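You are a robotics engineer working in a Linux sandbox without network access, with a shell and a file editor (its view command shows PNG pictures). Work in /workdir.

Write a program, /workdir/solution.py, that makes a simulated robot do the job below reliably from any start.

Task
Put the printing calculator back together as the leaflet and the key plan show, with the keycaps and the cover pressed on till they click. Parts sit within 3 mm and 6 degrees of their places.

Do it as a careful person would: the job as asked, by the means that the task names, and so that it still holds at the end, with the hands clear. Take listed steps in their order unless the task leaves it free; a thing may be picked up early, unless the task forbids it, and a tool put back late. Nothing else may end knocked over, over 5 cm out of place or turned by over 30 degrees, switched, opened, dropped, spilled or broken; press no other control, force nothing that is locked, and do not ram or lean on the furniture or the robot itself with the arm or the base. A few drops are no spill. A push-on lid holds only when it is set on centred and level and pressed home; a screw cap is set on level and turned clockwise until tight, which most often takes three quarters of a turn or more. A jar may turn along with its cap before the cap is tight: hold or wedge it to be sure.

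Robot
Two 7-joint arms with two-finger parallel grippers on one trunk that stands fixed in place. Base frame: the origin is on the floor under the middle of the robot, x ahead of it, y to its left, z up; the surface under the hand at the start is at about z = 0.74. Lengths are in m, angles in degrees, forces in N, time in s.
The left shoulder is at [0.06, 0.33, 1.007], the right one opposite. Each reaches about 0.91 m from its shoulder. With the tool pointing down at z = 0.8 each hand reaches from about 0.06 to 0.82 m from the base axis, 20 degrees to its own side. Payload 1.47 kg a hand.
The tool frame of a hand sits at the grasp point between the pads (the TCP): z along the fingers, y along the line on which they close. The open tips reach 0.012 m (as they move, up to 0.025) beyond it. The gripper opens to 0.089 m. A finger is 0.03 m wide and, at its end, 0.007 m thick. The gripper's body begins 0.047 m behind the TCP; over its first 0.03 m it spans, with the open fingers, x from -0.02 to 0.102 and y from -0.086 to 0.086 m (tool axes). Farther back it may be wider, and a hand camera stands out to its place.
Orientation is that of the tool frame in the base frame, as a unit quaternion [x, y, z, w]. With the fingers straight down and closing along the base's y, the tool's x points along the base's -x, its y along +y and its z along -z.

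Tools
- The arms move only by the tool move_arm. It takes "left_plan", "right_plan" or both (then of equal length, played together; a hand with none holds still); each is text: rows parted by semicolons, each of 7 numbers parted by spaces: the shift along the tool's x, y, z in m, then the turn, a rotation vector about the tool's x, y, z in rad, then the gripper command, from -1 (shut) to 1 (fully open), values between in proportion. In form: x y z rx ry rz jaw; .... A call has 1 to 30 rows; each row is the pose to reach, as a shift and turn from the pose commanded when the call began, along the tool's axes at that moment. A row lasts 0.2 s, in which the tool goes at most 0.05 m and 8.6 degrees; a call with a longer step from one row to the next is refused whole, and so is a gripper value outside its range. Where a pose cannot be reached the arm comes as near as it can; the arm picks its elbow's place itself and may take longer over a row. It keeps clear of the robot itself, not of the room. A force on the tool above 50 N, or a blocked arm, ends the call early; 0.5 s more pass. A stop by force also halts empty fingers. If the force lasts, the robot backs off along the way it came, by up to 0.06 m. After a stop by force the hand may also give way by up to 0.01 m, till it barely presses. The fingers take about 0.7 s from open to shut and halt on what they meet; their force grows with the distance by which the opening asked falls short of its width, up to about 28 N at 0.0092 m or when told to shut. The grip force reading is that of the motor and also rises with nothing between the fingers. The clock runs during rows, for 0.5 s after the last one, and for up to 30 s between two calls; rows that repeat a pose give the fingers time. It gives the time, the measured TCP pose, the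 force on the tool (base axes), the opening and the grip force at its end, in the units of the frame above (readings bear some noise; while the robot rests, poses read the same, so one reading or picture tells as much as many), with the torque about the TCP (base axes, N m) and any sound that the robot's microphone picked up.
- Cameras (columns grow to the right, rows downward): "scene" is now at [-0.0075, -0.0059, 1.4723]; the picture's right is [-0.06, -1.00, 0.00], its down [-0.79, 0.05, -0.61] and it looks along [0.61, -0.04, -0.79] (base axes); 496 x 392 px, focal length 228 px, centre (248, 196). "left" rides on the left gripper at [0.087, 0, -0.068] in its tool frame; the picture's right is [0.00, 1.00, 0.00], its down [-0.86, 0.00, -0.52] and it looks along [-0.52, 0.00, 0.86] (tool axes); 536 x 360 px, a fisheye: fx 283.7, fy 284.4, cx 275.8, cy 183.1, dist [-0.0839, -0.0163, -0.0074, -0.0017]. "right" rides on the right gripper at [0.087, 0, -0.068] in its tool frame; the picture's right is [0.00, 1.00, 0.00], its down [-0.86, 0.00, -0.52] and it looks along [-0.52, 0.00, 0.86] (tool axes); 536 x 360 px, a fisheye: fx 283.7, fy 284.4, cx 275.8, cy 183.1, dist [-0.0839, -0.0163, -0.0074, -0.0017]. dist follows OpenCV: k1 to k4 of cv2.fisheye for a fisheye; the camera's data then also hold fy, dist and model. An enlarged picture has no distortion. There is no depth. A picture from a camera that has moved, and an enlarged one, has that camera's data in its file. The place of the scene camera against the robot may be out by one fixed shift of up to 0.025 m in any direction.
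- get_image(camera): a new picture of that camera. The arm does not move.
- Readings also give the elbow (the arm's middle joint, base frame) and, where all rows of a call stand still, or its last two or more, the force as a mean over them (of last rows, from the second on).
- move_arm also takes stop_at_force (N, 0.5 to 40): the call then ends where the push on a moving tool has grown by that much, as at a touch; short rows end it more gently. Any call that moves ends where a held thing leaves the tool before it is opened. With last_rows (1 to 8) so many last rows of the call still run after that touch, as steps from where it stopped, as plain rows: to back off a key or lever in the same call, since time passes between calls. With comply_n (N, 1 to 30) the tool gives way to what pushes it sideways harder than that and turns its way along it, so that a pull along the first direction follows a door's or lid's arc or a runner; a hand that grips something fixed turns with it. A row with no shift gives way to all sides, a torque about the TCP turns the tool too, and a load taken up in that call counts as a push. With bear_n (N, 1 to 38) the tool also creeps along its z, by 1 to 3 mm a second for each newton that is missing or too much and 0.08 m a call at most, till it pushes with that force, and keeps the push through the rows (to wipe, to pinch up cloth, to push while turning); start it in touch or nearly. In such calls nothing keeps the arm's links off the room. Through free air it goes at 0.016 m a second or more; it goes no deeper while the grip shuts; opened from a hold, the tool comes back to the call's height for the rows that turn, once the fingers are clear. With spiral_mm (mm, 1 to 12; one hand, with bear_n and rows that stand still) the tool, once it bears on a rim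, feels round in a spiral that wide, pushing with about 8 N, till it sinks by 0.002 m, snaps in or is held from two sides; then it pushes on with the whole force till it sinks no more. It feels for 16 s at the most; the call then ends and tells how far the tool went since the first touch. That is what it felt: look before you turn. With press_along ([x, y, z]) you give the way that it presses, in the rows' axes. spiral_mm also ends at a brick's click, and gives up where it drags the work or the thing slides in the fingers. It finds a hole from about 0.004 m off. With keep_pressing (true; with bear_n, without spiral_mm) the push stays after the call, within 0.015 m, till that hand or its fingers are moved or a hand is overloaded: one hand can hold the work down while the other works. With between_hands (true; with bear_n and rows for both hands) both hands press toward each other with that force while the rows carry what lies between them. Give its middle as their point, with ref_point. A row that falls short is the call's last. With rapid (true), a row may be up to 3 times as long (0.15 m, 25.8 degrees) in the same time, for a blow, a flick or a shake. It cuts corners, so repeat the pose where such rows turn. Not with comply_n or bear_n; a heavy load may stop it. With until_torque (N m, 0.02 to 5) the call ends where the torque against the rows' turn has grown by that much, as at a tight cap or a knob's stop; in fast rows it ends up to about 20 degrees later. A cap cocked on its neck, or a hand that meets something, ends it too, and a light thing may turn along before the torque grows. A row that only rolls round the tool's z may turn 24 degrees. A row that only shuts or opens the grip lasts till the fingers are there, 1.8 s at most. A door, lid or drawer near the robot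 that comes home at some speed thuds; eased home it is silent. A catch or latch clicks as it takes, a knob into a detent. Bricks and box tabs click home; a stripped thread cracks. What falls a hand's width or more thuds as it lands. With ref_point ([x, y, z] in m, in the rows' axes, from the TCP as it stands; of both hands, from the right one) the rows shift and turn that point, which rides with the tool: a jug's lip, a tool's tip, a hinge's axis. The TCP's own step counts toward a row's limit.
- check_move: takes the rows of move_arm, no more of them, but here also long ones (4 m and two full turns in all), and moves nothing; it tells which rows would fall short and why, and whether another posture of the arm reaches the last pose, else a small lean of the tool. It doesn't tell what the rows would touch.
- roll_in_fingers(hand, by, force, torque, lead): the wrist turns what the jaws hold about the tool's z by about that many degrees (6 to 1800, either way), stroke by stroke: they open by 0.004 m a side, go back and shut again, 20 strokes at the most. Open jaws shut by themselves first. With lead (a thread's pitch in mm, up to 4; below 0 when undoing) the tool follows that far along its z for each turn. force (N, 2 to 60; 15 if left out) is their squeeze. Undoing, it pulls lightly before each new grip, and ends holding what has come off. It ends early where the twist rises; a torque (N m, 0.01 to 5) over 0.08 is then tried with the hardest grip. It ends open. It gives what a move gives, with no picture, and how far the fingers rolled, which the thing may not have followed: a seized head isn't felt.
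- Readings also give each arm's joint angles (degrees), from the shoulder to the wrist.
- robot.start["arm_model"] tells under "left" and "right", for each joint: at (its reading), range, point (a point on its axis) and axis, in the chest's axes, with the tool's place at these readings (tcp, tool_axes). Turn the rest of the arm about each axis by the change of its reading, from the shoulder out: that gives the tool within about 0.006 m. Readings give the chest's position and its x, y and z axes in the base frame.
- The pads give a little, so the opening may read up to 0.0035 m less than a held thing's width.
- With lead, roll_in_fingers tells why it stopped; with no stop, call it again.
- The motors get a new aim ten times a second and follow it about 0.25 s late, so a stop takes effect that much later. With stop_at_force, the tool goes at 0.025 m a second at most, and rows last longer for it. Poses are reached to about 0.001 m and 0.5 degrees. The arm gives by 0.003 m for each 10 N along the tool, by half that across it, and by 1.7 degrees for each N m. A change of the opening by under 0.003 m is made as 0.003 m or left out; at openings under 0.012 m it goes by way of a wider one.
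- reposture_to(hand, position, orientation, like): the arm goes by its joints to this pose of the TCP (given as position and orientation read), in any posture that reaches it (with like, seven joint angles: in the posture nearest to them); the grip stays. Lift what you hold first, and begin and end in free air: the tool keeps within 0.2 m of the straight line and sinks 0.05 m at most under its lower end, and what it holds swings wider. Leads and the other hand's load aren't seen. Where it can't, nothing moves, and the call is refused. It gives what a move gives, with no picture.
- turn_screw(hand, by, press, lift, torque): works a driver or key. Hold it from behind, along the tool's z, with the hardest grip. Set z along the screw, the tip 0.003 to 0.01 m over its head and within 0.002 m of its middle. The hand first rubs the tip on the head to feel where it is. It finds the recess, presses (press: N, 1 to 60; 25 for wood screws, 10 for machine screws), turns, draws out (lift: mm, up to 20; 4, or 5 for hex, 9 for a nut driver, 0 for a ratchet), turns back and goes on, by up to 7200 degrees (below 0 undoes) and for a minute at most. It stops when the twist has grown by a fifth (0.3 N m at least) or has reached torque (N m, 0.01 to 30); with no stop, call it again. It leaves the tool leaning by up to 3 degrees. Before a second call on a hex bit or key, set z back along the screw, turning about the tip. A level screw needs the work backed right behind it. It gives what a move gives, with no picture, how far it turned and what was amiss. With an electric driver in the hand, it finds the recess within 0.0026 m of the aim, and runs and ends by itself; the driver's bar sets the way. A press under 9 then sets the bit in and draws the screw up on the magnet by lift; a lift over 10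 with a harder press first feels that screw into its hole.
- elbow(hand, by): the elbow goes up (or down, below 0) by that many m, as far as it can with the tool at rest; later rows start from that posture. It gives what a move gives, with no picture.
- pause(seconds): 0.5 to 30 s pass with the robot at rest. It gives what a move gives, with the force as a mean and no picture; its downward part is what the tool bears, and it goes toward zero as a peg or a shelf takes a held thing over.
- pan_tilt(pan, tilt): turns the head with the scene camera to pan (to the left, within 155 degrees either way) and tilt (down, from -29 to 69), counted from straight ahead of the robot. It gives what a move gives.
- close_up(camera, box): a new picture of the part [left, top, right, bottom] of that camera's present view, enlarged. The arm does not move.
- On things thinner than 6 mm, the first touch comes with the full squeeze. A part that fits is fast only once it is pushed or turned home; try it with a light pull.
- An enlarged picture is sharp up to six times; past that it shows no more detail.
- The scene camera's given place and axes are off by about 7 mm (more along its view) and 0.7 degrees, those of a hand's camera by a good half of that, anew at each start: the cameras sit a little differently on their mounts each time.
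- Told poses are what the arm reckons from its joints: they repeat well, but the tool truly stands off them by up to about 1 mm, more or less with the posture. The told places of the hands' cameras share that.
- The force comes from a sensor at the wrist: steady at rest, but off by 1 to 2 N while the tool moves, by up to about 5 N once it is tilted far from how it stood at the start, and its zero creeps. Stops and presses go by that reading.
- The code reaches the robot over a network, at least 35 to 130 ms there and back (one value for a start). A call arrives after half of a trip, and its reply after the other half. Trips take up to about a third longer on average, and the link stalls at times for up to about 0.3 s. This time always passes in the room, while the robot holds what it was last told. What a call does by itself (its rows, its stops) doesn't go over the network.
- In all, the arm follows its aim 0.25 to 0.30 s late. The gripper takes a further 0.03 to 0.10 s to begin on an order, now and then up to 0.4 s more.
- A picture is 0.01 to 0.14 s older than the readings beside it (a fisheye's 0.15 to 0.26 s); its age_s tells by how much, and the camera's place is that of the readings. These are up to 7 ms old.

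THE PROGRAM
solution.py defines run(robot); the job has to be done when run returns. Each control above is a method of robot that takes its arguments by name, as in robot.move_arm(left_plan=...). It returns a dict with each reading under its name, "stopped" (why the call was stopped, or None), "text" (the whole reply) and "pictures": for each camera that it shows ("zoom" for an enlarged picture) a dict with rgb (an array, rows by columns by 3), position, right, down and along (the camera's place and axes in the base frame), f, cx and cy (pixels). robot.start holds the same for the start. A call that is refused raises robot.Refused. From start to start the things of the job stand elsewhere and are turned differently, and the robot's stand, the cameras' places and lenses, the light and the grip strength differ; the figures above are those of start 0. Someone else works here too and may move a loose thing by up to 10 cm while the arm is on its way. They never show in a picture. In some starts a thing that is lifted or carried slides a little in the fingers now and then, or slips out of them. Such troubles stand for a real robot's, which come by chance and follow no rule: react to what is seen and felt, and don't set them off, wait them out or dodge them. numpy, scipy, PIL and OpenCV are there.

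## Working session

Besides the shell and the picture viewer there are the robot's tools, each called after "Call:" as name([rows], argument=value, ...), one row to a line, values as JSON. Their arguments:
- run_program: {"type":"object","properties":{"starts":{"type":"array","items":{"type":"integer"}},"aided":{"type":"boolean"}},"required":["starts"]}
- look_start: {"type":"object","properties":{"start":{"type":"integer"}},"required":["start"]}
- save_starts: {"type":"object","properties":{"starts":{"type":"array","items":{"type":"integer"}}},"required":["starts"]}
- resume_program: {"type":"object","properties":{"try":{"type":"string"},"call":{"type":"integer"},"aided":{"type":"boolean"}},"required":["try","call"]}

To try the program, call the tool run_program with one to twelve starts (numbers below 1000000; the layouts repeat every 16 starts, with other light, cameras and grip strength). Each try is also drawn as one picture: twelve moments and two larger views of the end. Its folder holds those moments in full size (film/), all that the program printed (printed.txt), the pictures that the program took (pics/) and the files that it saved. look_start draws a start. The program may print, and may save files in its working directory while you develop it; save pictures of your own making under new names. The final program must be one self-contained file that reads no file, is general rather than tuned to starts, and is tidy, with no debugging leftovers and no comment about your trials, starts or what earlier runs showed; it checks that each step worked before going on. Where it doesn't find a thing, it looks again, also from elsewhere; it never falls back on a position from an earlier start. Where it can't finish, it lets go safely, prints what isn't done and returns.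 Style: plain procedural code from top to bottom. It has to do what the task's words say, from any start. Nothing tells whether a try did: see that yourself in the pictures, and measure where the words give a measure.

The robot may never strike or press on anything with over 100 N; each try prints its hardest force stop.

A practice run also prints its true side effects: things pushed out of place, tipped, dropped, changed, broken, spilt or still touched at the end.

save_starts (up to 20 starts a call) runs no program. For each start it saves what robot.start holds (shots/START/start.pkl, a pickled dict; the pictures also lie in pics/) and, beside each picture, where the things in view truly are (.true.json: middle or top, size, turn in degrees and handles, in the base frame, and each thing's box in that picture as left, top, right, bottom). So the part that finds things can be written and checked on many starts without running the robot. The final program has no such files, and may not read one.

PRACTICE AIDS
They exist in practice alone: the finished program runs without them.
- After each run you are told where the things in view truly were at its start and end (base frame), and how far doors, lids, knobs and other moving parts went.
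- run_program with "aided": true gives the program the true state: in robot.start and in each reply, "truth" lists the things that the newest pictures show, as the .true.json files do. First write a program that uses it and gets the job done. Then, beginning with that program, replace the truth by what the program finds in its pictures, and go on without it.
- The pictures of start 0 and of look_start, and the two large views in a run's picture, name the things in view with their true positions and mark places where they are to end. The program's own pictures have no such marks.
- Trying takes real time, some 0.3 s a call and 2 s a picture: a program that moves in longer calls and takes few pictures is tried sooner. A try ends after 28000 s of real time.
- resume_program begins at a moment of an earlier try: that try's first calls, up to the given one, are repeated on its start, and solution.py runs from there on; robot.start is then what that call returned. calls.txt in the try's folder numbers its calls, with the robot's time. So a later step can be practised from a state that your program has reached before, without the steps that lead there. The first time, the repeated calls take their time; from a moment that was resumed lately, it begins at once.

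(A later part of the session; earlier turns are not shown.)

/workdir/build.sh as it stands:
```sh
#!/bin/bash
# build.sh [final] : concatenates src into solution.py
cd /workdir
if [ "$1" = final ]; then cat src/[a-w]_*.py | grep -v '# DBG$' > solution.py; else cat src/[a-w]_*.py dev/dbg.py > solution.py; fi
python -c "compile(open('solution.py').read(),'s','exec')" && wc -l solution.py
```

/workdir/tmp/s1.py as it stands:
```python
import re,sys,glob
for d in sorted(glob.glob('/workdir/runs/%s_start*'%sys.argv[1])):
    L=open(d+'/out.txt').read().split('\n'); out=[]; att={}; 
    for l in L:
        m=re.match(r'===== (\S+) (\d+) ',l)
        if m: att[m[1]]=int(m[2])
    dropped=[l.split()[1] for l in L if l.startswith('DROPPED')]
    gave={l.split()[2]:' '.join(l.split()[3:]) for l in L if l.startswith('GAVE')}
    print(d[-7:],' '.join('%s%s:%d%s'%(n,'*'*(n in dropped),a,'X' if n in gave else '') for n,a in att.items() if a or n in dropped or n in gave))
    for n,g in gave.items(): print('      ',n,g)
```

Call:
run_program(starts=[121,122,123,124,125,126,127,128,129])

```text
start 121: the program ran to its end; ended at 967 s after 709 calls; force stops 0; side effects: none; picture: runs/034_start121/film.png
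truly, at the start (base frame, m): printing calculator middle [0.484, -0.017, 0.765], turned -82.0 degrees; platen roller middle [0.324, -0.079, 0.748], turned -92.0 degrees; ink cartridge middle [0.527, -0.305, 0.751], turned 119.0 degrees; tally roll middle [0.674, -0.121, 0.764], turned -102.0 degrees; number keycap middle [0.503, 0.215, 0.747], turned -123.0 degrees; number keycap middle [0.324, 0.071, 0.747], turned 38.0 degrees; number keycap middle [0.654, 0.158, 0.747], turned -108.0 degrees; number keycap middle [0.335, 0.117, 0.747], turned -56.0 degrees; number keycap middle [0.394, 0.171, 0.747], turned 104.0 degrees; number keycap middle [0.454, 0.232, 0.747], turned -93.0 degrees; number keycap middle [0.517, 0.396, 0.747], turned 147.0 degrees; number keycap middle [0.427, 0.326, 0.747], turned 98.0 degrees; number keycap middle [0.507, 0.175, 0.747], turned 155.0 degrees; number keycap middle [0.392, 0.13, 0.747], turned -52.0 degrees; number keycap middle [0.567, 0.226, 0.747], turned -162.0 degrees; number keycap middle [0.651, 0.291, 0.747], turned 160.0 degrees
truly, at the end (base frame, m): printing calculator middle [0.484, -0.017, 0.765], turned -82.0 degrees; platen roller middle [0.512, 0.011, 0.784], turned -82.0 degrees; ink cartridge middle [0.521, -0.057, 0.781], turned -82.0 degrees; tally roll middle [0.574, 0.02, 0.794], turned -82.0 degrees; number keycap middle [0.433, 0.007, 0.78], turned -82.0 degrees; number keycap middle [0.379, 0.0, 0.78], turned -84.0 degrees; number keycap middle [0.402, 0.03, 0.78], turned -82.0 degrees; number keycap middle [0.459, 0.011, 0.78], turned -82.0 degrees; number keycap middle [0.409, -0.023, 0.78], turned -81.0 degrees; number keycap middle [0.456, 0.038, 0.78], turned -83.0 degrees; number keycap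 middle [0.383, -0.027, 0.78], turned -81.0 degrees; number keycap middle [0.429, 0.034, 0.78], turned -82.0 degrees; number keycap middle [0.463, -0.016, 0.78], turned -82.0 degrees; number keycap middle [0.406, 0.003, 0.78], turned -82.0 degrees; number keycap middle [0.375, 0.027, 0.78], turned -83.0 degrees; number keycap middle [0.436, -0.02, 0.78], turned -81.0 degrees
All parts are in their seats.

start 122: the program ran to its end; ended at 1516 s after 1028 calls; force stops 0; side effects: none; picture: runs/034_start122/film.png
truly, at the start (base frame, m): printing calculator middle [0.53, -0.151, 0.765], turned 89.0 degrees; platen roller middle [0.343, -0.376, 0.748], turned -32.0 degrees; ink cartridge middle [0.522, -0.513, 0.751], turned 124.0 degrees; tally roll middle [0.447, -0.455, 0.767], turned -103.0 degrees; number keycap middle [0.507, 0.164, 0.747], turned -165.0 degrees; number keycap middle [0.495, 0.102, 0.747], turned -91.0 degrees; number keycap middle [0.651, 0.001, 0.747], turned -94.0 degrees; number keycap middle [0.532, 0.009, 0.747], turned 157.0 degrees; number keycap middle [0.423, -0.023, 0.747], turned -164.0 degrees; number keycap middle [0.547, 0.071, 0.747], turned -25.0 degrees; number keycap middle [0.68, 0.097, 0.747], turned 26.0 degrees; number keycap middle [0.346, -0.155, 0.747], turned -125.0 degrees; number keycap middle [0.414, 0.021, 0.747], turned 162.0 degrees; number keycap middle [0.46, 0.273, 0.747], turned -129.0 degrees; number keycap middle [0.442, 0.202, 0.747], turned -173.0 degrees; number keycap middle [0.652, 0.168, 0.747], turned 170.0 degrees
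truly, at the end (base frame, m): printing calculator middle [0.53, -0.151, 0.765], turned 89.0 degrees; platen roller middle [0.498, -0.173, 0.784], turned 89.0 degrees; ink cartridge middle [0.499, -0.107, 0.781], turned -90.0 degrees; tally roll middle [0.436, -0.174, 0.794], turned -90.0 degrees; number keycap middle [0.578, -0.183, 0.78], turned 90.0 degrees; number keycap middle [0.632, -0.183, 0.78], turned 90.0 degrees; number keycap middle [0.604, -0.21, 0.78], turned 89.0 degrees; number keycap middle [0.551, -0.182, 0.78], turned 89.0 degrees; number keycap middle [0.605, -0.156, 0.78], turned 88.0 degrees; number keycap middle [0.55, -0.209, 0.78], turned 89.0 degrees; number keycap middle [0.632, -0.156, 0.78], turned 89.0 degrees; number keycap middle [0.577, -0.21, 0.78], turned 90.0 degrees; number keycap middle [0.551, -0.155, 0.78], turned 90.0 degrees; number keycap middle [0.605, -0.183, 0.78], turned 89.0 degrees; number keycap middle [0.631, -0.21, 0.78], turned 89.0 degrees; number keycap middle [0.578, -0.156, 0.78], turned 90.0 degrees
All parts are in their seats.

start 123: the program ran to its end; ended at 1071 s after 778 calls; force stops 0; side effects: none; picture: runs/034_start123/film.png
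truly, at the start (base frame, m): printing calculator middle [0.595, -0.05, 0.765], turned -90.0 degrees; platen roller middle [0.405, -0.366, 0.748], turned -62.0 degrees; ink cartridge middle [0.761, -0.196, 0.751], turned 87.0 degrees; tally roll middle [0.474, -0.182, 0.764], turned -5.0 degrees; number keycap middle [0.662, 0.296, 0.747], turned -5.0 degrees; number keycap middle [0.598, 0.257, 0.747], turned -72.0 degrees; number keycap middle [0.666, 0.193, 0.747], turned -13.0 degrees; number keycap middle [0.471, 0.091, 0.747], turned -60.0 degrees; number keycap middle [0.535, 0.16, 0.747], turned -103.0 degrees; number keycap middle [0.431, -0.058, 0.747], turned -120.0 degrees; number keycap middle [0.448, 0.148, 0.747], turned 173.0 degrees; number keycap middle [0.613, 0.072, 0.747], turned 80.0 degrees; number keycap middle [0.559, 0.305, 0.747], turned 8.0 degrees; number keycap middle [0.428, -0.007, 0.747], turned -99.0 degrees; number keycap middle [0.485, 0.249, 0.747], turned 179.0 degrees; printer cover middle [0.774, -0.326, 0.754], turned 93.0 degrees
truly, at the end (base frame, m): printing calculator middle [0.595, -0.05, 0.765], turned -90.0 degrees; platen roller middle [0.626, -0.025, 0.784], turned 90.0 degrees; ink cartridge middle [0.626, -0.094, 0.781], turned 90.0 degrees; tally roll middle [0.688, -0.026, 0.794], turned -90.0 degrees; number keycap middle [0.547, -0.019, 0.78], turned -91.0 degrees; number keycap middle [0.493, -0.019, 0.78], turned -90.0 degrees; number keycap middle [0.52, 0.008, 0.78], turned -92.0 degrees; number keycap middle [0.574, -0.019, 0.78], turned -90.0 degrees; number keycap middle [0.52, -0.046, 0.78], turned -90.0 degrees; number keycap middle [0.574, 0.008, 0.78], turned -89.0 degrees; number keycap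 middle [0.493, -0.046, 0.78], turned -91.0 degrees; number keycap middle [0.547, 0.008, 0.78], turned -90.0 degrees; number keycap middle [0.574, -0.046, 0.78], turned -90.0 degrees; number keycap middle [0.52, -0.019, 0.78], turned -90.0 degrees; number keycap middle [0.493, 0.008, 0.78], turned -90.0 degrees; number keycap middle [0.547, -0.046, 0.78], turned -90.0 degrees
All parts are in their seats.

start 124: the program ran to its end; ended at 1005 s after 739 calls; force stops 0; side effects: none; picture: runs/034_start124/film.png
truly, at the start (base frame, m): printing calculator middle [0.593, -0.074, 0.765], turned -91.0 degrees; platen roller middle [0.772, -0.051, 0.748], turned -92.0 degrees; ink cartridge middle [0.675, -0.261, 0.751], turned -43.0 degrees; tally roll middle [0.755, -0.237, 0.764], turned 131.0 degrees; number keycap middle [0.712, 0.228, 0.747], turned -179.0 degrees; number keycap middle [0.656, 0.216, 0.747], turned -51.0 degrees; number keycap middle [0.689, 0.044, 0.747], turned 46.0 degrees; number keycap middle [0.599, 0.23, 0.747], turned -154.0 degrees; number keycap middle [0.612, 0.156, 0.747], turned 156.0 degrees; number keycap middle [0.532, 0.128, 0.747], turned 2.0 degrees; number keycap middle [0.508, 0.067, 0.747], turned 3.0 degrees; number keycap middle [0.423, 0.288, 0.747], turned 25.0 degrees; number keycap middle [0.439, 0.125, 0.747], turned 151.0 degrees; number keycap middle [0.724, 0.091, 0.747], turned -101.0 degrees; number keycap middle [0.448, 0.078, 0.747], turned -68.0 degrees; number keycap middle [0.593, 0.062, 0.747], turned -126.0 degrees
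truly, at the end (base frame, m): printing calculator middle [0.593, -0.074, 0.765], turned -91.0 degrees; ink cartridge middle [0.624, -0.118, 0.781], turned 89.0 degrees; tally roll middle [0.687, -0.051, 0.794], turned 89.0 degrees; number keycap middle [0.546, -0.042, 0.78], turned -91.0 degrees; number keycap middle [0.492, -0.041, 0.78], turned -90.0 degrees; number keycap middle [0.519, -0.015, 0.78], turned -91.0 degrees; number keycap middle [0.573, -0.042, 0.78], turned -92.0 degrees; number keycap middle [0.518, -0.069, 0.78], turned -91.0 degrees; number keycap middle [0.573, -0.015, 0.78], turned -89.0 degrees; number keycap middle [0.491, -0.068, 0.78], turned -89.0 degrees; number keycap middle [0.546, -0.015, 0.78], turned -92.0 degrees; number keycap middle [0.572, -0.069, 0.78], turned -91.0 degrees; number keycap middle [0.519, -0.042, 0.78], turned -91.0 degrees; number keycap middle [0.492, -0.014, 0.78], turned -90.0 degrees; number keycap middle [0.545, -0.069, 0.78], turned -91.0 degrees; printer cover middle [0.624, -0.074, 0.785], turned -91.0 degrees
All parts are in their seats.

start 125: the program ran to its end; ended at 1102 s after 824 calls; force stops 0; side effects: none; picture: runs/034_start125/film.png
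truly, at the start (base frame, m): printing calculator middle [0.455, -0.059, 0.765], turned 70.0 degrees; platen roller middle [0.35, -0.253, 0.748], turned 10.0 degrees; ink cartridge middle [0.679, -0.246, 0.751], turned -86.0 degrees; tally roll middle [0.428, -0.529, 0.764], turned 160.0 degrees; number keycap middle [0.381, 0.198, 0.747], turned -160.0 degrees; number keycap middle [0.427, 0.15, 0.747], turned -47.0 degrees; number keycap middle [0.558, 0.087, 0.747], turned 179.0 degrees; number keycap middle [0.334, 0.228, 0.747], turned 0.0 degrees; number keycap middle [0.461, 0.198, 0.747], turned -120.0 degrees; number keycap middle [0.663, -0.027, 0.747], turned -14.0 degrees; number keycap middle [0.326, 0.147, 0.747], turned -90.0 degrees; number keycap middle [0.502, 0.185, 0.747], turned -136.0 degrees; number keycap middle [0.626, 0.233, 0.747], turned -141.0 degrees; number keycap middle [0.459, 0.111, 0.747], turned 106.0 degrees; number keycap middle [0.561, 0.155, 0.747], turned 79.0 degrees; number keycap middle [0.55, 0.222, 0.747], turned -67.0 degrees
truly, at the end (base frame, m): printing calculator middle [0.455, -0.059, 0.765], turned 70.0 degrees; platen roller middle [0.419, -0.07, 0.784], turned 70.0 degrees; ink cartridge middle [0.44, -0.008, 0.781], turned -110.0 degrees; tally roll middle [0.359, -0.05, 0.794], turned -110.0 degrees; number keycap middle [0.49, -0.105, 0.78], turned 70.0 degrees; number keycap middle [0.541, -0.123, 0.78], turned 71.0 degrees; number keycap middle [0.506, -0.139, 0.78], turned 69.0 degrees; number keycap middle [0.465, -0.096, 0.78], turned 70.0 degrees; number keycap middle [0.524, -0.088, 0.78], turned 71.0 degrees; number keycap middle [0.455, -0.121, 0.78], turned 70.0 degrees; number keycap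 middle [0.55, -0.097, 0.78], turned 70.0 degrees; number keycap middle [0.481, -0.13, 0.78], turned 70.0 degrees; number keycap middle [0.474, -0.07, 0.78], turned 70.0 degrees; number keycap middle [0.515, -0.114, 0.78], turned 70.0 degrees; number keycap middle [0.532, -0.148, 0.78], turned 70.0 degrees; number keycap middle [0.499, -0.079, 0.78], turned 71.0 degrees
All parts are in their seats.

start 126: the program ran to its end; ended at 950 s after 720 calls; force stops 0; side effects: none; picture: runs/034_start126/film.png
truly, at the start (base frame, m): printing calculator middle [0.581, -0.058, 0.765], turned -94.0 degrees; platen roller middle [0.58, -0.289, 0.752], turned -154.0 degrees; ink cartridge middle [0.435, -0.205, 0.751], turned 2.0 degrees; tally roll middle [0.712, -0.214, 0.764], turned 13.0 degrees; number keycap middle [0.462, 0.312, 0.747], turned -147.0 degrees; number keycap middle [0.682, 0.343, 0.747], turned -103.0 degrees; number keycap middle [0.478, 0.086, 0.747], turned 37.0 degrees; number keycap middle [0.701, 0.218, 0.747], turned -169.0 degrees; number keycap middle [0.596, 0.067, 0.747], turned 24.0 degrees; number keycap middle [0.464, 0.161, 0.747], turned 168.0 degrees; number keycap middle [0.642, 0.197, 0.747], turned 12.0 degrees; number keycap middle [0.565, 0.281, 0.747], turned -33.0 degrees; number keycap middle [0.612, 0.246, 0.747], turned -145.0 degrees; number keycap middle [0.597, 0.131, 0.747], turned 175.0 degrees; number keycap middle [0.518, 0.262, 0.747], turned 75.0 degrees; number keycap middle [0.522, 0.131, 0.747], turned -160.0 degrees
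truly, at the end (base frame, m): printing calculator middle [0.581, -0.058, 0.765], turned -94.0 degrees; platen roller middle [0.614, -0.036, 0.784], turned -94.0 degrees; ink cartridge middle [0.608, -0.104, 0.781], turned 86.0 degrees; tally roll middle [0.675, -0.041, 0.794], turned 86.0 degrees; number keycap middle [0.535, -0.024, 0.78], turned -94.0 degrees; number keycap middle [0.481, -0.02, 0.78], turned -94.0 degrees; number keycap middle [0.51, 0.005, 0.78], turned -94.0 degrees; number keycap middle [0.562, -0.026, 0.78], turned -94.0 degrees; number keycap middle [0.506, -0.049, 0.78], turned -95.0 degrees; number keycap middle [0.564, 0.001, 0.78], turned -94.0 degrees; number keycap middle [0.479, -0.047, 0.78], turned -94.0 degrees; number keycap middle [0.537, 0.003, 0.78], turned -94.0 degrees; number keycap middle [0.56, -0.053, 0.78], turned -94.0 degrees; number keycap middle [0.508, -0.022, 0.78], turned -93.0 degrees; number keycap middle [0.483, 0.007, 0.78], turned -95.0 degrees; number keycap middle [0.533, -0.051, 0.78], turned -94.0 degrees
All parts are in their seats.

start 127: the program ran to its end; ended at 938 s after 691 calls; force stops 0; side effects: none; picture: runs/034_start127/film.png
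truly, at the start (base frame, m): printing calculator middle [0.54, 0.064, 0.765], turned -176.0 degrees; platen roller middle [0.72, -0.096, 0.748], turned -156.0 degrees; ink cartridge middle [0.43, -0.149, 0.751], turned -91.0 degrees; tally roll middle [0.457, -0.247, 0.764], turned 102.0 degrees; number keycap middle [0.695, 0.003, 0.747], turned -65.0 degrees; number keycap middle [0.413, 0.185, 0.747], turned 150.0 degrees; number keycap middle [0.733, 0.232, 0.747], turned -129.0 degrees; number keycap middle [0.658, 0.354, 0.747], turned 160.0 degrees; number keycap middle [0.74, 0.302, 0.747], turned 170.0 degrees; number keycap middle [0.498, 0.333, 0.747], turned 156.0 degrees; number keycap middle [0.678, 0.206, 0.747], turned 128.0 degrees; number keycap middle [0.457, 0.271, 0.747], turned 106.0 degrees; number keycap middle [0.408, 0.0, 0.747], turned -107.0 degrees; number keycap middle [0.5, 0.261, 0.747], turned -89.0 degrees; number keycap middle [0.747, 0.138, 0.747], turned 134.0 degrees; number keycap middle [0.645, 0.277, 0.747], turned 26.0 degrees
truly, at the end (base frame, m): printing calculator middle [0.54, 0.064, 0.765], turned -176.0 degrees; platen roller middle [0.568, 0.035, 0.784], turned -175.0 degrees; ink cartridge middle [0.499, 0.03, 0.781], turned -175.0 degrees; tally roll middle [0.572, -0.027, 0.794], turned -176.0 degrees; number keycap middle [0.568, 0.114, 0.78], turned -173.0 degrees; number keycap middle [0.564, 0.168, 0.78], turned -176.0 degrees; number keycap middle [0.593, 0.143, 0.78], turned -176.0 degrees; number keycap middle [0.57, 0.087, 0.78], turned -176.0 degrees; number keycap middle [0.539, 0.139, 0.78], turned -176.0 degrees; number keycap middle [0.597, 0.09, 0.78], turned -176.0 degrees; number keycap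 middle [0.537, 0.166, 0.78], turned -175.0 degrees; number keycap middle [0.595, 0.116, 0.78], turned -176.0 degrees; number keycap middle [0.543, 0.085, 0.78], turned -177.0 degrees; number keycap middle [0.566, 0.141, 0.78], turned -176.0 degrees; number keycap middle [0.59, 0.17, 0.78], turned -177.0 degrees; number keycap middle [0.541, 0.112, 0.78], turned -175.0 degrees
All parts are in their seats.

start 128: the program ran to its end; ended at 1065 s after 759 calls; force stops 0; side effects: none; picture: runs/034_start128/film.png
truly, at the start (base frame, m): printing calculator middle [0.545, 0.0, 0.765], turned -90.0 degrees; platen roller middle [0.523, -0.156, 0.751], turned 69.0 degrees; ink cartridge middle [0.618, -0.264, 0.751], turned 113.0 degrees; tally roll middle [0.467, -0.415, 0.764], turned 0.0 degrees; number keycap middle [0.457, 0.298, 0.747], turned -180.0 degrees; number keycap middle [0.551, 0.42, 0.747], turned -39.0 degrees; number keycap middle [0.43, 0.252, 0.747], turned 34.0 degrees; number keycap middle [0.518, 0.298, 0.747], turned 9.0 degrees; number keycap middle [0.408, 0.169, 0.747], turned -5.0 degrees; number keycap middle [0.595, 0.123, 0.747], turned 92.0 degrees; number keycap middle [0.438, 0.211, 0.747], turned 115.0 degrees; number keycap middle [0.385, 0.076, 0.747], turned -138.0 degrees; number keycap middle [0.713, 0.088, 0.747], turned -178.0 degrees; number keycap middle [0.535, 0.245, 0.747], turned 59.0 degrees; number keycap middle [0.646, 0.147, 0.747], turned -52.0 degrees; number keycap middle [0.57, 0.197, 0.747], turned -78.0 degrees
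truly, at the end (base frame, m): printing calculator middle [0.545, 0.0, 0.765], turned -90.0 degrees; platen roller middle [0.576, 0.025, 0.784], turned 90.0 degrees; ink cartridge middle [0.576, -0.044, 0.781], turned -90.0 degrees; tally roll middle [0.638, 0.024, 0.794], turned 90.0 degrees; number keycap middle [0.497, 0.031, 0.78], turned -89.0 degrees; number keycap middle [0.443, 0.031, 0.78], turned -90.0 degrees; number keycap middle [0.47, 0.058, 0.78], turned -90.0 degrees; number keycap middle [0.524, 0.031, 0.78], turned -90.0 degrees; number keycap middle [0.47, 0.004, 0.78], turned -92.0 degrees; number keycap middle [0.524, 0.058, 0.78], turned -91.0 degrees; number keycap middle [0.443, 0.004, 0.78], turned -90.0 degrees; number keycap middle [0.497, 0.058, 0.78], turned -90.0 degrees; number keycap middle [0.524, 0.004, 0.78], turned -90.0 degrees; number keycap middle [0.47, 0.031, 0.78], turned -90.0 degrees; number keycap middle [0.443, 0.058, 0.78], turned -92.0 degrees; number keycap middle [0.497, 0.004, 0.78], turned -90.0 degrees
All parts are in their seats.

start 129: the program ran to its end; ended at 1044 s after 765 calls; force stops 0; side effects: none; picture: runs/034_start129/film.png
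truly, at the start (base frame, m): printing calculator middle [0.594, -0.117, 0.765], turned -92.0 degrees; platen roller middle [0.46, -0.278, 0.748], turned 48.0 degrees; ink cartridge middle [0.724, -0.261, 0.751], turned -169.0 degrees; tally roll middle [0.504, -0.488, 0.764], turned 156.0 degrees; number keycap middle [0.704, 0.012, 0.747], turned -15.0 degrees; number keycap middle [0.513, 0.071, 0.747], turned -88.0 degrees; number keycap middle [0.654, 0.326, 0.747], turned 57.0 degrees; number keycap middle [0.567, 0.074, 0.747], turned 33.0 degrees; number keycap middle [0.583, 0.228, 0.747], turned -75.0 degrees; number keycap middle [0.431, -0.079, 0.747], turned 34.0 degrees; number keycap middle [0.648, 0.033, 0.747], turned 87.0 degrees; number keycap middle [0.684, 0.109, 0.747], turned -71.0 degrees; number keycap middle [0.57, 0.119, 0.747], turned -123.0 degrees; number keycap middle [0.621, 0.276, 0.747], turned 169.0 degrees; number keycap middle [0.682, 0.174, 0.747], turned -45.0 degrees; number keycap middle [0.552, 0.164, 0.747], turned -156.0 degrees
truly, at the end (base frame, m): printing calculator middle [0.646, -0.119, 0.765], turned -91.0 degrees; platen roller middle [0.677, -0.094, 0.784], turned 89.0 degrees; ink cartridge middle [0.676, -0.163, 0.781], turned -91.0 degrees; tally roll middle [0.739, -0.095, 0.794], turned 90.0 degrees; number keycap middle [0.598, -0.088, 0.78], turned -91.0 degrees; number keycap middle [0.544, -0.087, 0.78], turned -89.0 degrees; number keycap middle [0.571, -0.06, 0.78], turned -91.0 degrees; number keycap middle [0.625, -0.088, 0.78], turned -91.0 degrees; number keycap middle [0.571, -0.114, 0.78], turned -88.0 degrees; number keycap middle [0.625, -0.061, 0.78], turned -91.0 degrees; number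 keycap middle [0.544, -0.114, 0.78], turned -91.0 degrees; number keycap middle [0.598, -0.061, 0.78], turned -91.0 degrees; number keycap middle [0.625, -0.115, 0.78], turned -90.0 degrees; number keycap middle [0.571, -0.087, 0.78], turned -90.0 degrees; number keycap middle [0.544, -0.06, 0.78], turned -91.0 degrees; number keycap middle [0.598, -0.115, 0.78], turned -90.0 degrees
All parts are in their seats.
```

```bash
cd /workdir && python tmp/s1.py 034 | cut -c1-220
```

```text
tart121 
tart122 7:1 1:1
tart123 9:1
tart124 8:1
tart125 7:1 6:1 3:1
tart126 
tart127 
tart128 2:1
tart129 
```

```bash
cd /workdir && grep -nE "=====|calc share 0\.[0-4]|calculator found|survey:|!!|FAILED" runs/034_start129/out.txt | cut -c1-170 | sed -n 1,60p
```

```text
1:   calculator found 0.9340909090909091
3:   calculator found 0.9838187702265372
4:   calculator found 0.9332247557003257
5:   calculator found 0.8013468013468014
6:   calculator found 0.7784810126582279
7:   calculator found 0.8908450704225352
8:   calculator found 0.8762886597938144
10:   calculator found 0.8602739726027397
11:   calculator found 0.8604651162790697
12:   calculator found 0.7612403100775194
13:   calculator found 0.8615702479338843
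14:   calculator found 0.8894009216589862
15:   calculator found 0.8755868544600939
17:   calculator found 0.9388235294117647
19:   calculator found 0.9773095623987034
20:   calculator found 0.852882703777336
21:   calculator found 0.916955017301038
22:   calculator found 0.6
23:   calculator found 0.9022222222222223
24:   calculator found 0.8505747126436781
26:   calculator found 0.8515406162464986
27:   calculator found 0.8541666666666666
28:   calculator found 0.7834394904458599
29:   calculator found 0.8718446601941747
30:   calculator found 0.8725038402457758
31:   calculator found 0.8045375218150087
33:   calculator found 0.9414758269720102
36:   calculator found 0.9072847682119205
38:survey: kept [] leads [('cover', [703.0, -395.0]), ('roll', [505.0, -488.0]), ('cartridge', [722.0, -260.0]), ('platen', [460.0, -276.0]), ('cap', [682.0, 175.0]), ('c
105:===== platen 0 285.3
127:===== cartridge 0 325.5
149:===== cover 0 356.1
175:===== roll 0 402.1
197:===== 7 0 436.6
228:===== 8 0 485.3
259:===== 9 0 532.5
290:===== 4 0 578.9
319:===== 5 0 631.5
350:===== 6 0 679.1
379:===== 1 0 724.0
408:===== 2 0 771.0
437:===== 3 0 818.2
466:===== 0 0 864.2
497:===== 00 0 913.6
528:===== . 0 971.3
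557:===== final check 1016.6
```

```bash
cd /workdir && sed -n 1,37p runs/034_start129/out.txt | grep -vE "calculator found" | cut -c1-200; sed -n 100,104p runs/034_start129/out.txt | cut -c1-200; echo; grep -nE "=====|survey:|!!|FAILED|direct|nudge|on calculator|located .* 4 " runs/034_start122/out.txt | cut -c1-150 | sed -n 1,70p
```

```text
   rest 0.6392139792442322
calibrated left 51 6 [   1.14    0.59    0.75   -0.08   -0.15    0.35  595.67 -117.21  -92.18   -0.03] 1.161410060146339 [0.38 0.16 0.33 0.44 0.47 0.3 ]
calibrated right 50 6 [  -3.67   -8.5    -4.85    0.05    0.26   -0.67  603.38 -117.43  -91.37    1.44] 55.25800173636763 [ 9.36 25.28  4.95  0.98  1.39  2.77]
   rest 0.6416476964950562
calibrated left 49 5 [   1.36    0.82    0.76   -0.06   -0.18    0.45  647.19 -118.82  -90.69   -0.  ] 0.8946136001660642 [0.26 0.31 0.48 0.37 0.27 0.32]
calibrated right 52 6 [   0.41   -0.96    1.99    0.46   -0.02    0.07  645.97 -119.05  -90.79   -0.  ] 1.1095296442647395 [0.34 0.36 0.64 0.66 0.42 0.64]
scene sees (array([ 662.37, -122.75,  740.04,   -0.14,    0.27,  -90.43]), array([ 662.78, -122.97,  739.51,   -0.21,    0.24,  -90.51]))
scene mount [-8.98 16.82 -9.12  0.25  0.29  0.23]
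   rest 0.7871360182762146
   spotted 0.9985836744308472
   located cap 1 share 0.98 [513.36  70.83 747.55  -0.    -0.02   2.  ] off [ 0.86 -0.67  0.05] up [ 0. -0.  1.]
      [#18 locate cap]
   read 00 0.99 facing [0.96]
loose {'roll': [503.0, -487.0, 765.0, 156], 'platen': [462.0, -277.0, 748.0, 48], '7': [430.0, -79.0, 748.0, 34], 'cartridge': [723.0, -260.0, 751.0, 10], 'cover': [701.0, -392.0, 755.0, -113], '5': [

22:survey: kept [] leads [('cover', [628.0, -338.0]), ('roll', [445.0, -458.0]), ('cartridge', [523.0, -512.0]), ('platen', [344.0, -376.0]), ('cap', 
85:===== platen 0 219.3
107:===== cartridge 0 254.4
131:===== cover 0 293.7
159:===== roll 0 342.6
181:===== 7 0 376.4
232:   FAILED 7
233:===== 7 1 437.2
236:survey: kept ['1', '.', '6', '00', '2', '0', '5', '8', '4', '9', '3'] leads []
254:   located 7 4 share 0.25 [547.56  71.07 747.64   0.03  -0.21 -24.51] off [ 0.19 -0.69  0.06] up [0. 0. 1.]
260:   on calculator cap [(0.74, [-57.0, -34.0, 42.0]), (0.41, [-70.0, 117.0, 42.0]), (0.35, [-81.0, 90.0, 42.0]), (0.24, [-49.0, -103.0, 42.0]), (0.2
270:   located cap 4 share 0.98 [ 563.96 -204.71  780.62    1.4  -102.79    0.9 ] off [ 1.4   0.4  -1.88] up [ 0.98  0.   -0.22]
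276:   direct inf aside 3.098116775702244 tumbled True
290:   direct inf aside 13.865239497524033 tumbled True
333:===== 8 0 652.3
364:===== 9 0 700.6
393:===== 4 0 743.5
422:===== 5 0 789.9
453:===== 6 0 843.2
482:===== 1 0 898.3
533:   FAILED 1
534:===== 1 1 974.2
537:survey: kept ['.', '00', '2', '0', '3'] leads []
555:   located 1 4 share 0.30 [650.96   1.22 748.05  -0.12   0.11 -93.42] off [0.54 0.37 0.5 ] up [ 0. -0.  1.]
561:   on calculator cap [(0.84, [-55.0, -86.0, 42.0]), (0.4, [-70.0, 120.0, 42.0]), (0.4, [-70.0, 102.0, 42.0]), (0.37, [-85.0, 89.0, 42.0]), (0.26, 
571:   located cap 4 share 1.00 [ 618.19 -204.6   780.8    -2.31   76.77    2.24] off [ 3.4  -0.67 -1.7 ] up [-0.97 -0.01  0.23]
577:   direct inf aside 3.0695661684490743 tumbled True
591:   direct inf aside 13.778887825523556 tumbled True
636:===== 2 0 1203.0
637:   direct 8.139708264542215 aside 0.20584452905705636 tumbled False
680:===== 3 0 1299.3
711:===== 0 0 1347.6
742:===== 00 0 1396.2
771:===== . 0 1443.4
800:===== final check 1488.3
```

View /workdir/runs/034_start129/film.png

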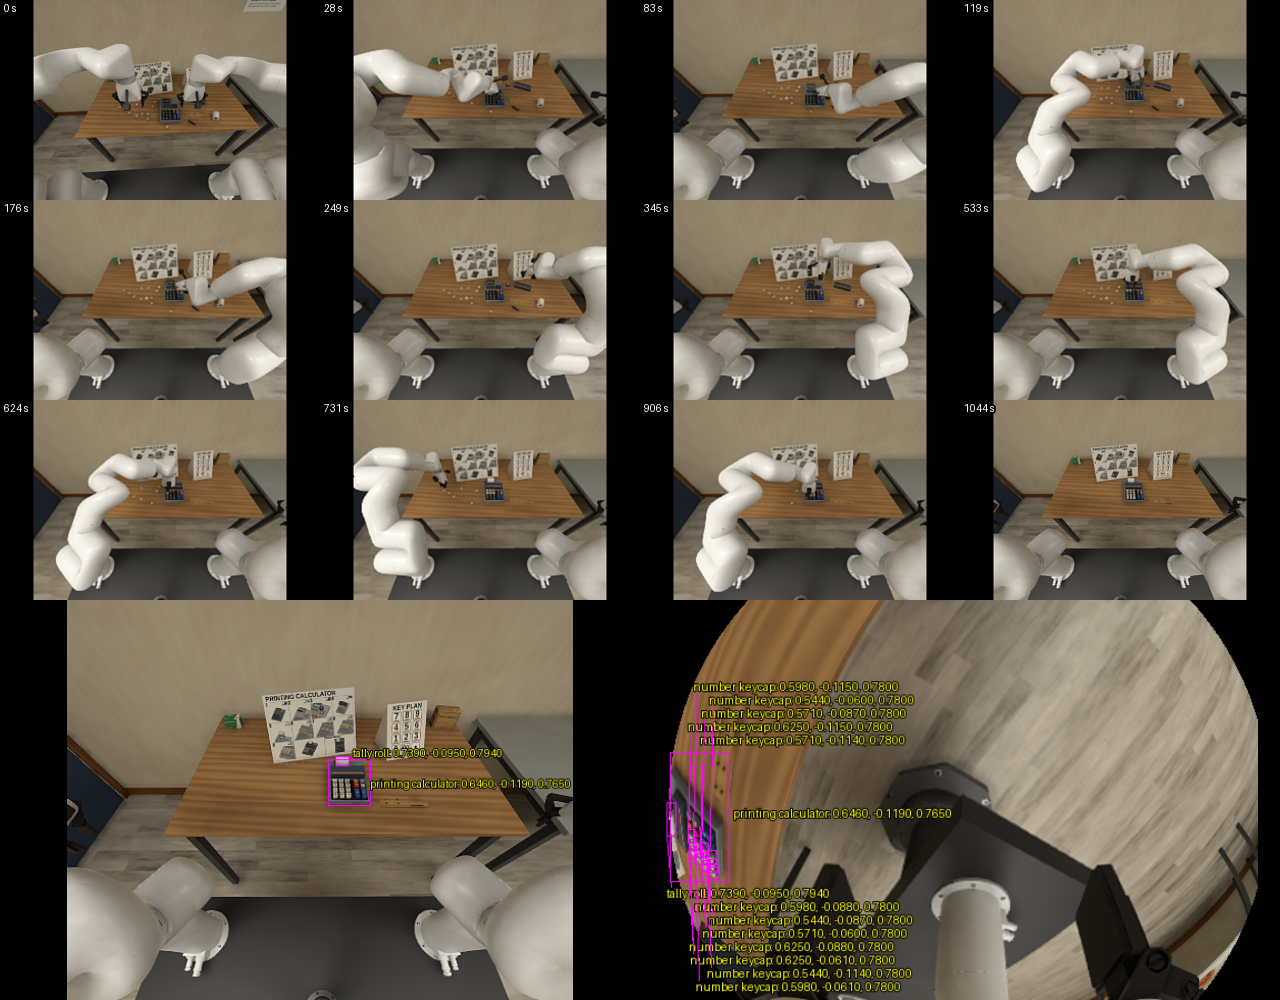

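```bash
cd /workdir && ./build.sh final && python tmp/lint.py; awk 'length>120' solution.py; grep -nE "DBG|\bP\(|snap\(|tell\(|DEBUG|VERBOSE|open\(|pickle|truth" solution.py; python -m pyflakes solution.py 2>/dev/null; cp solution.py old/final2.py; rm -rf old/src12; cp -r src old/src12; md5sum solution.py; grep -nE "^\s*#|\"\"\"" solution.py | grep -iE "start [0-9]|trial|run[s ]|earlier|layout|test"
```

```text
1922 solution.py
unused top ['run']
spot unused {'score'}
way_aside unused {'pose'}
0b4844306a4a714cade22086609c32ac  solution.py
```

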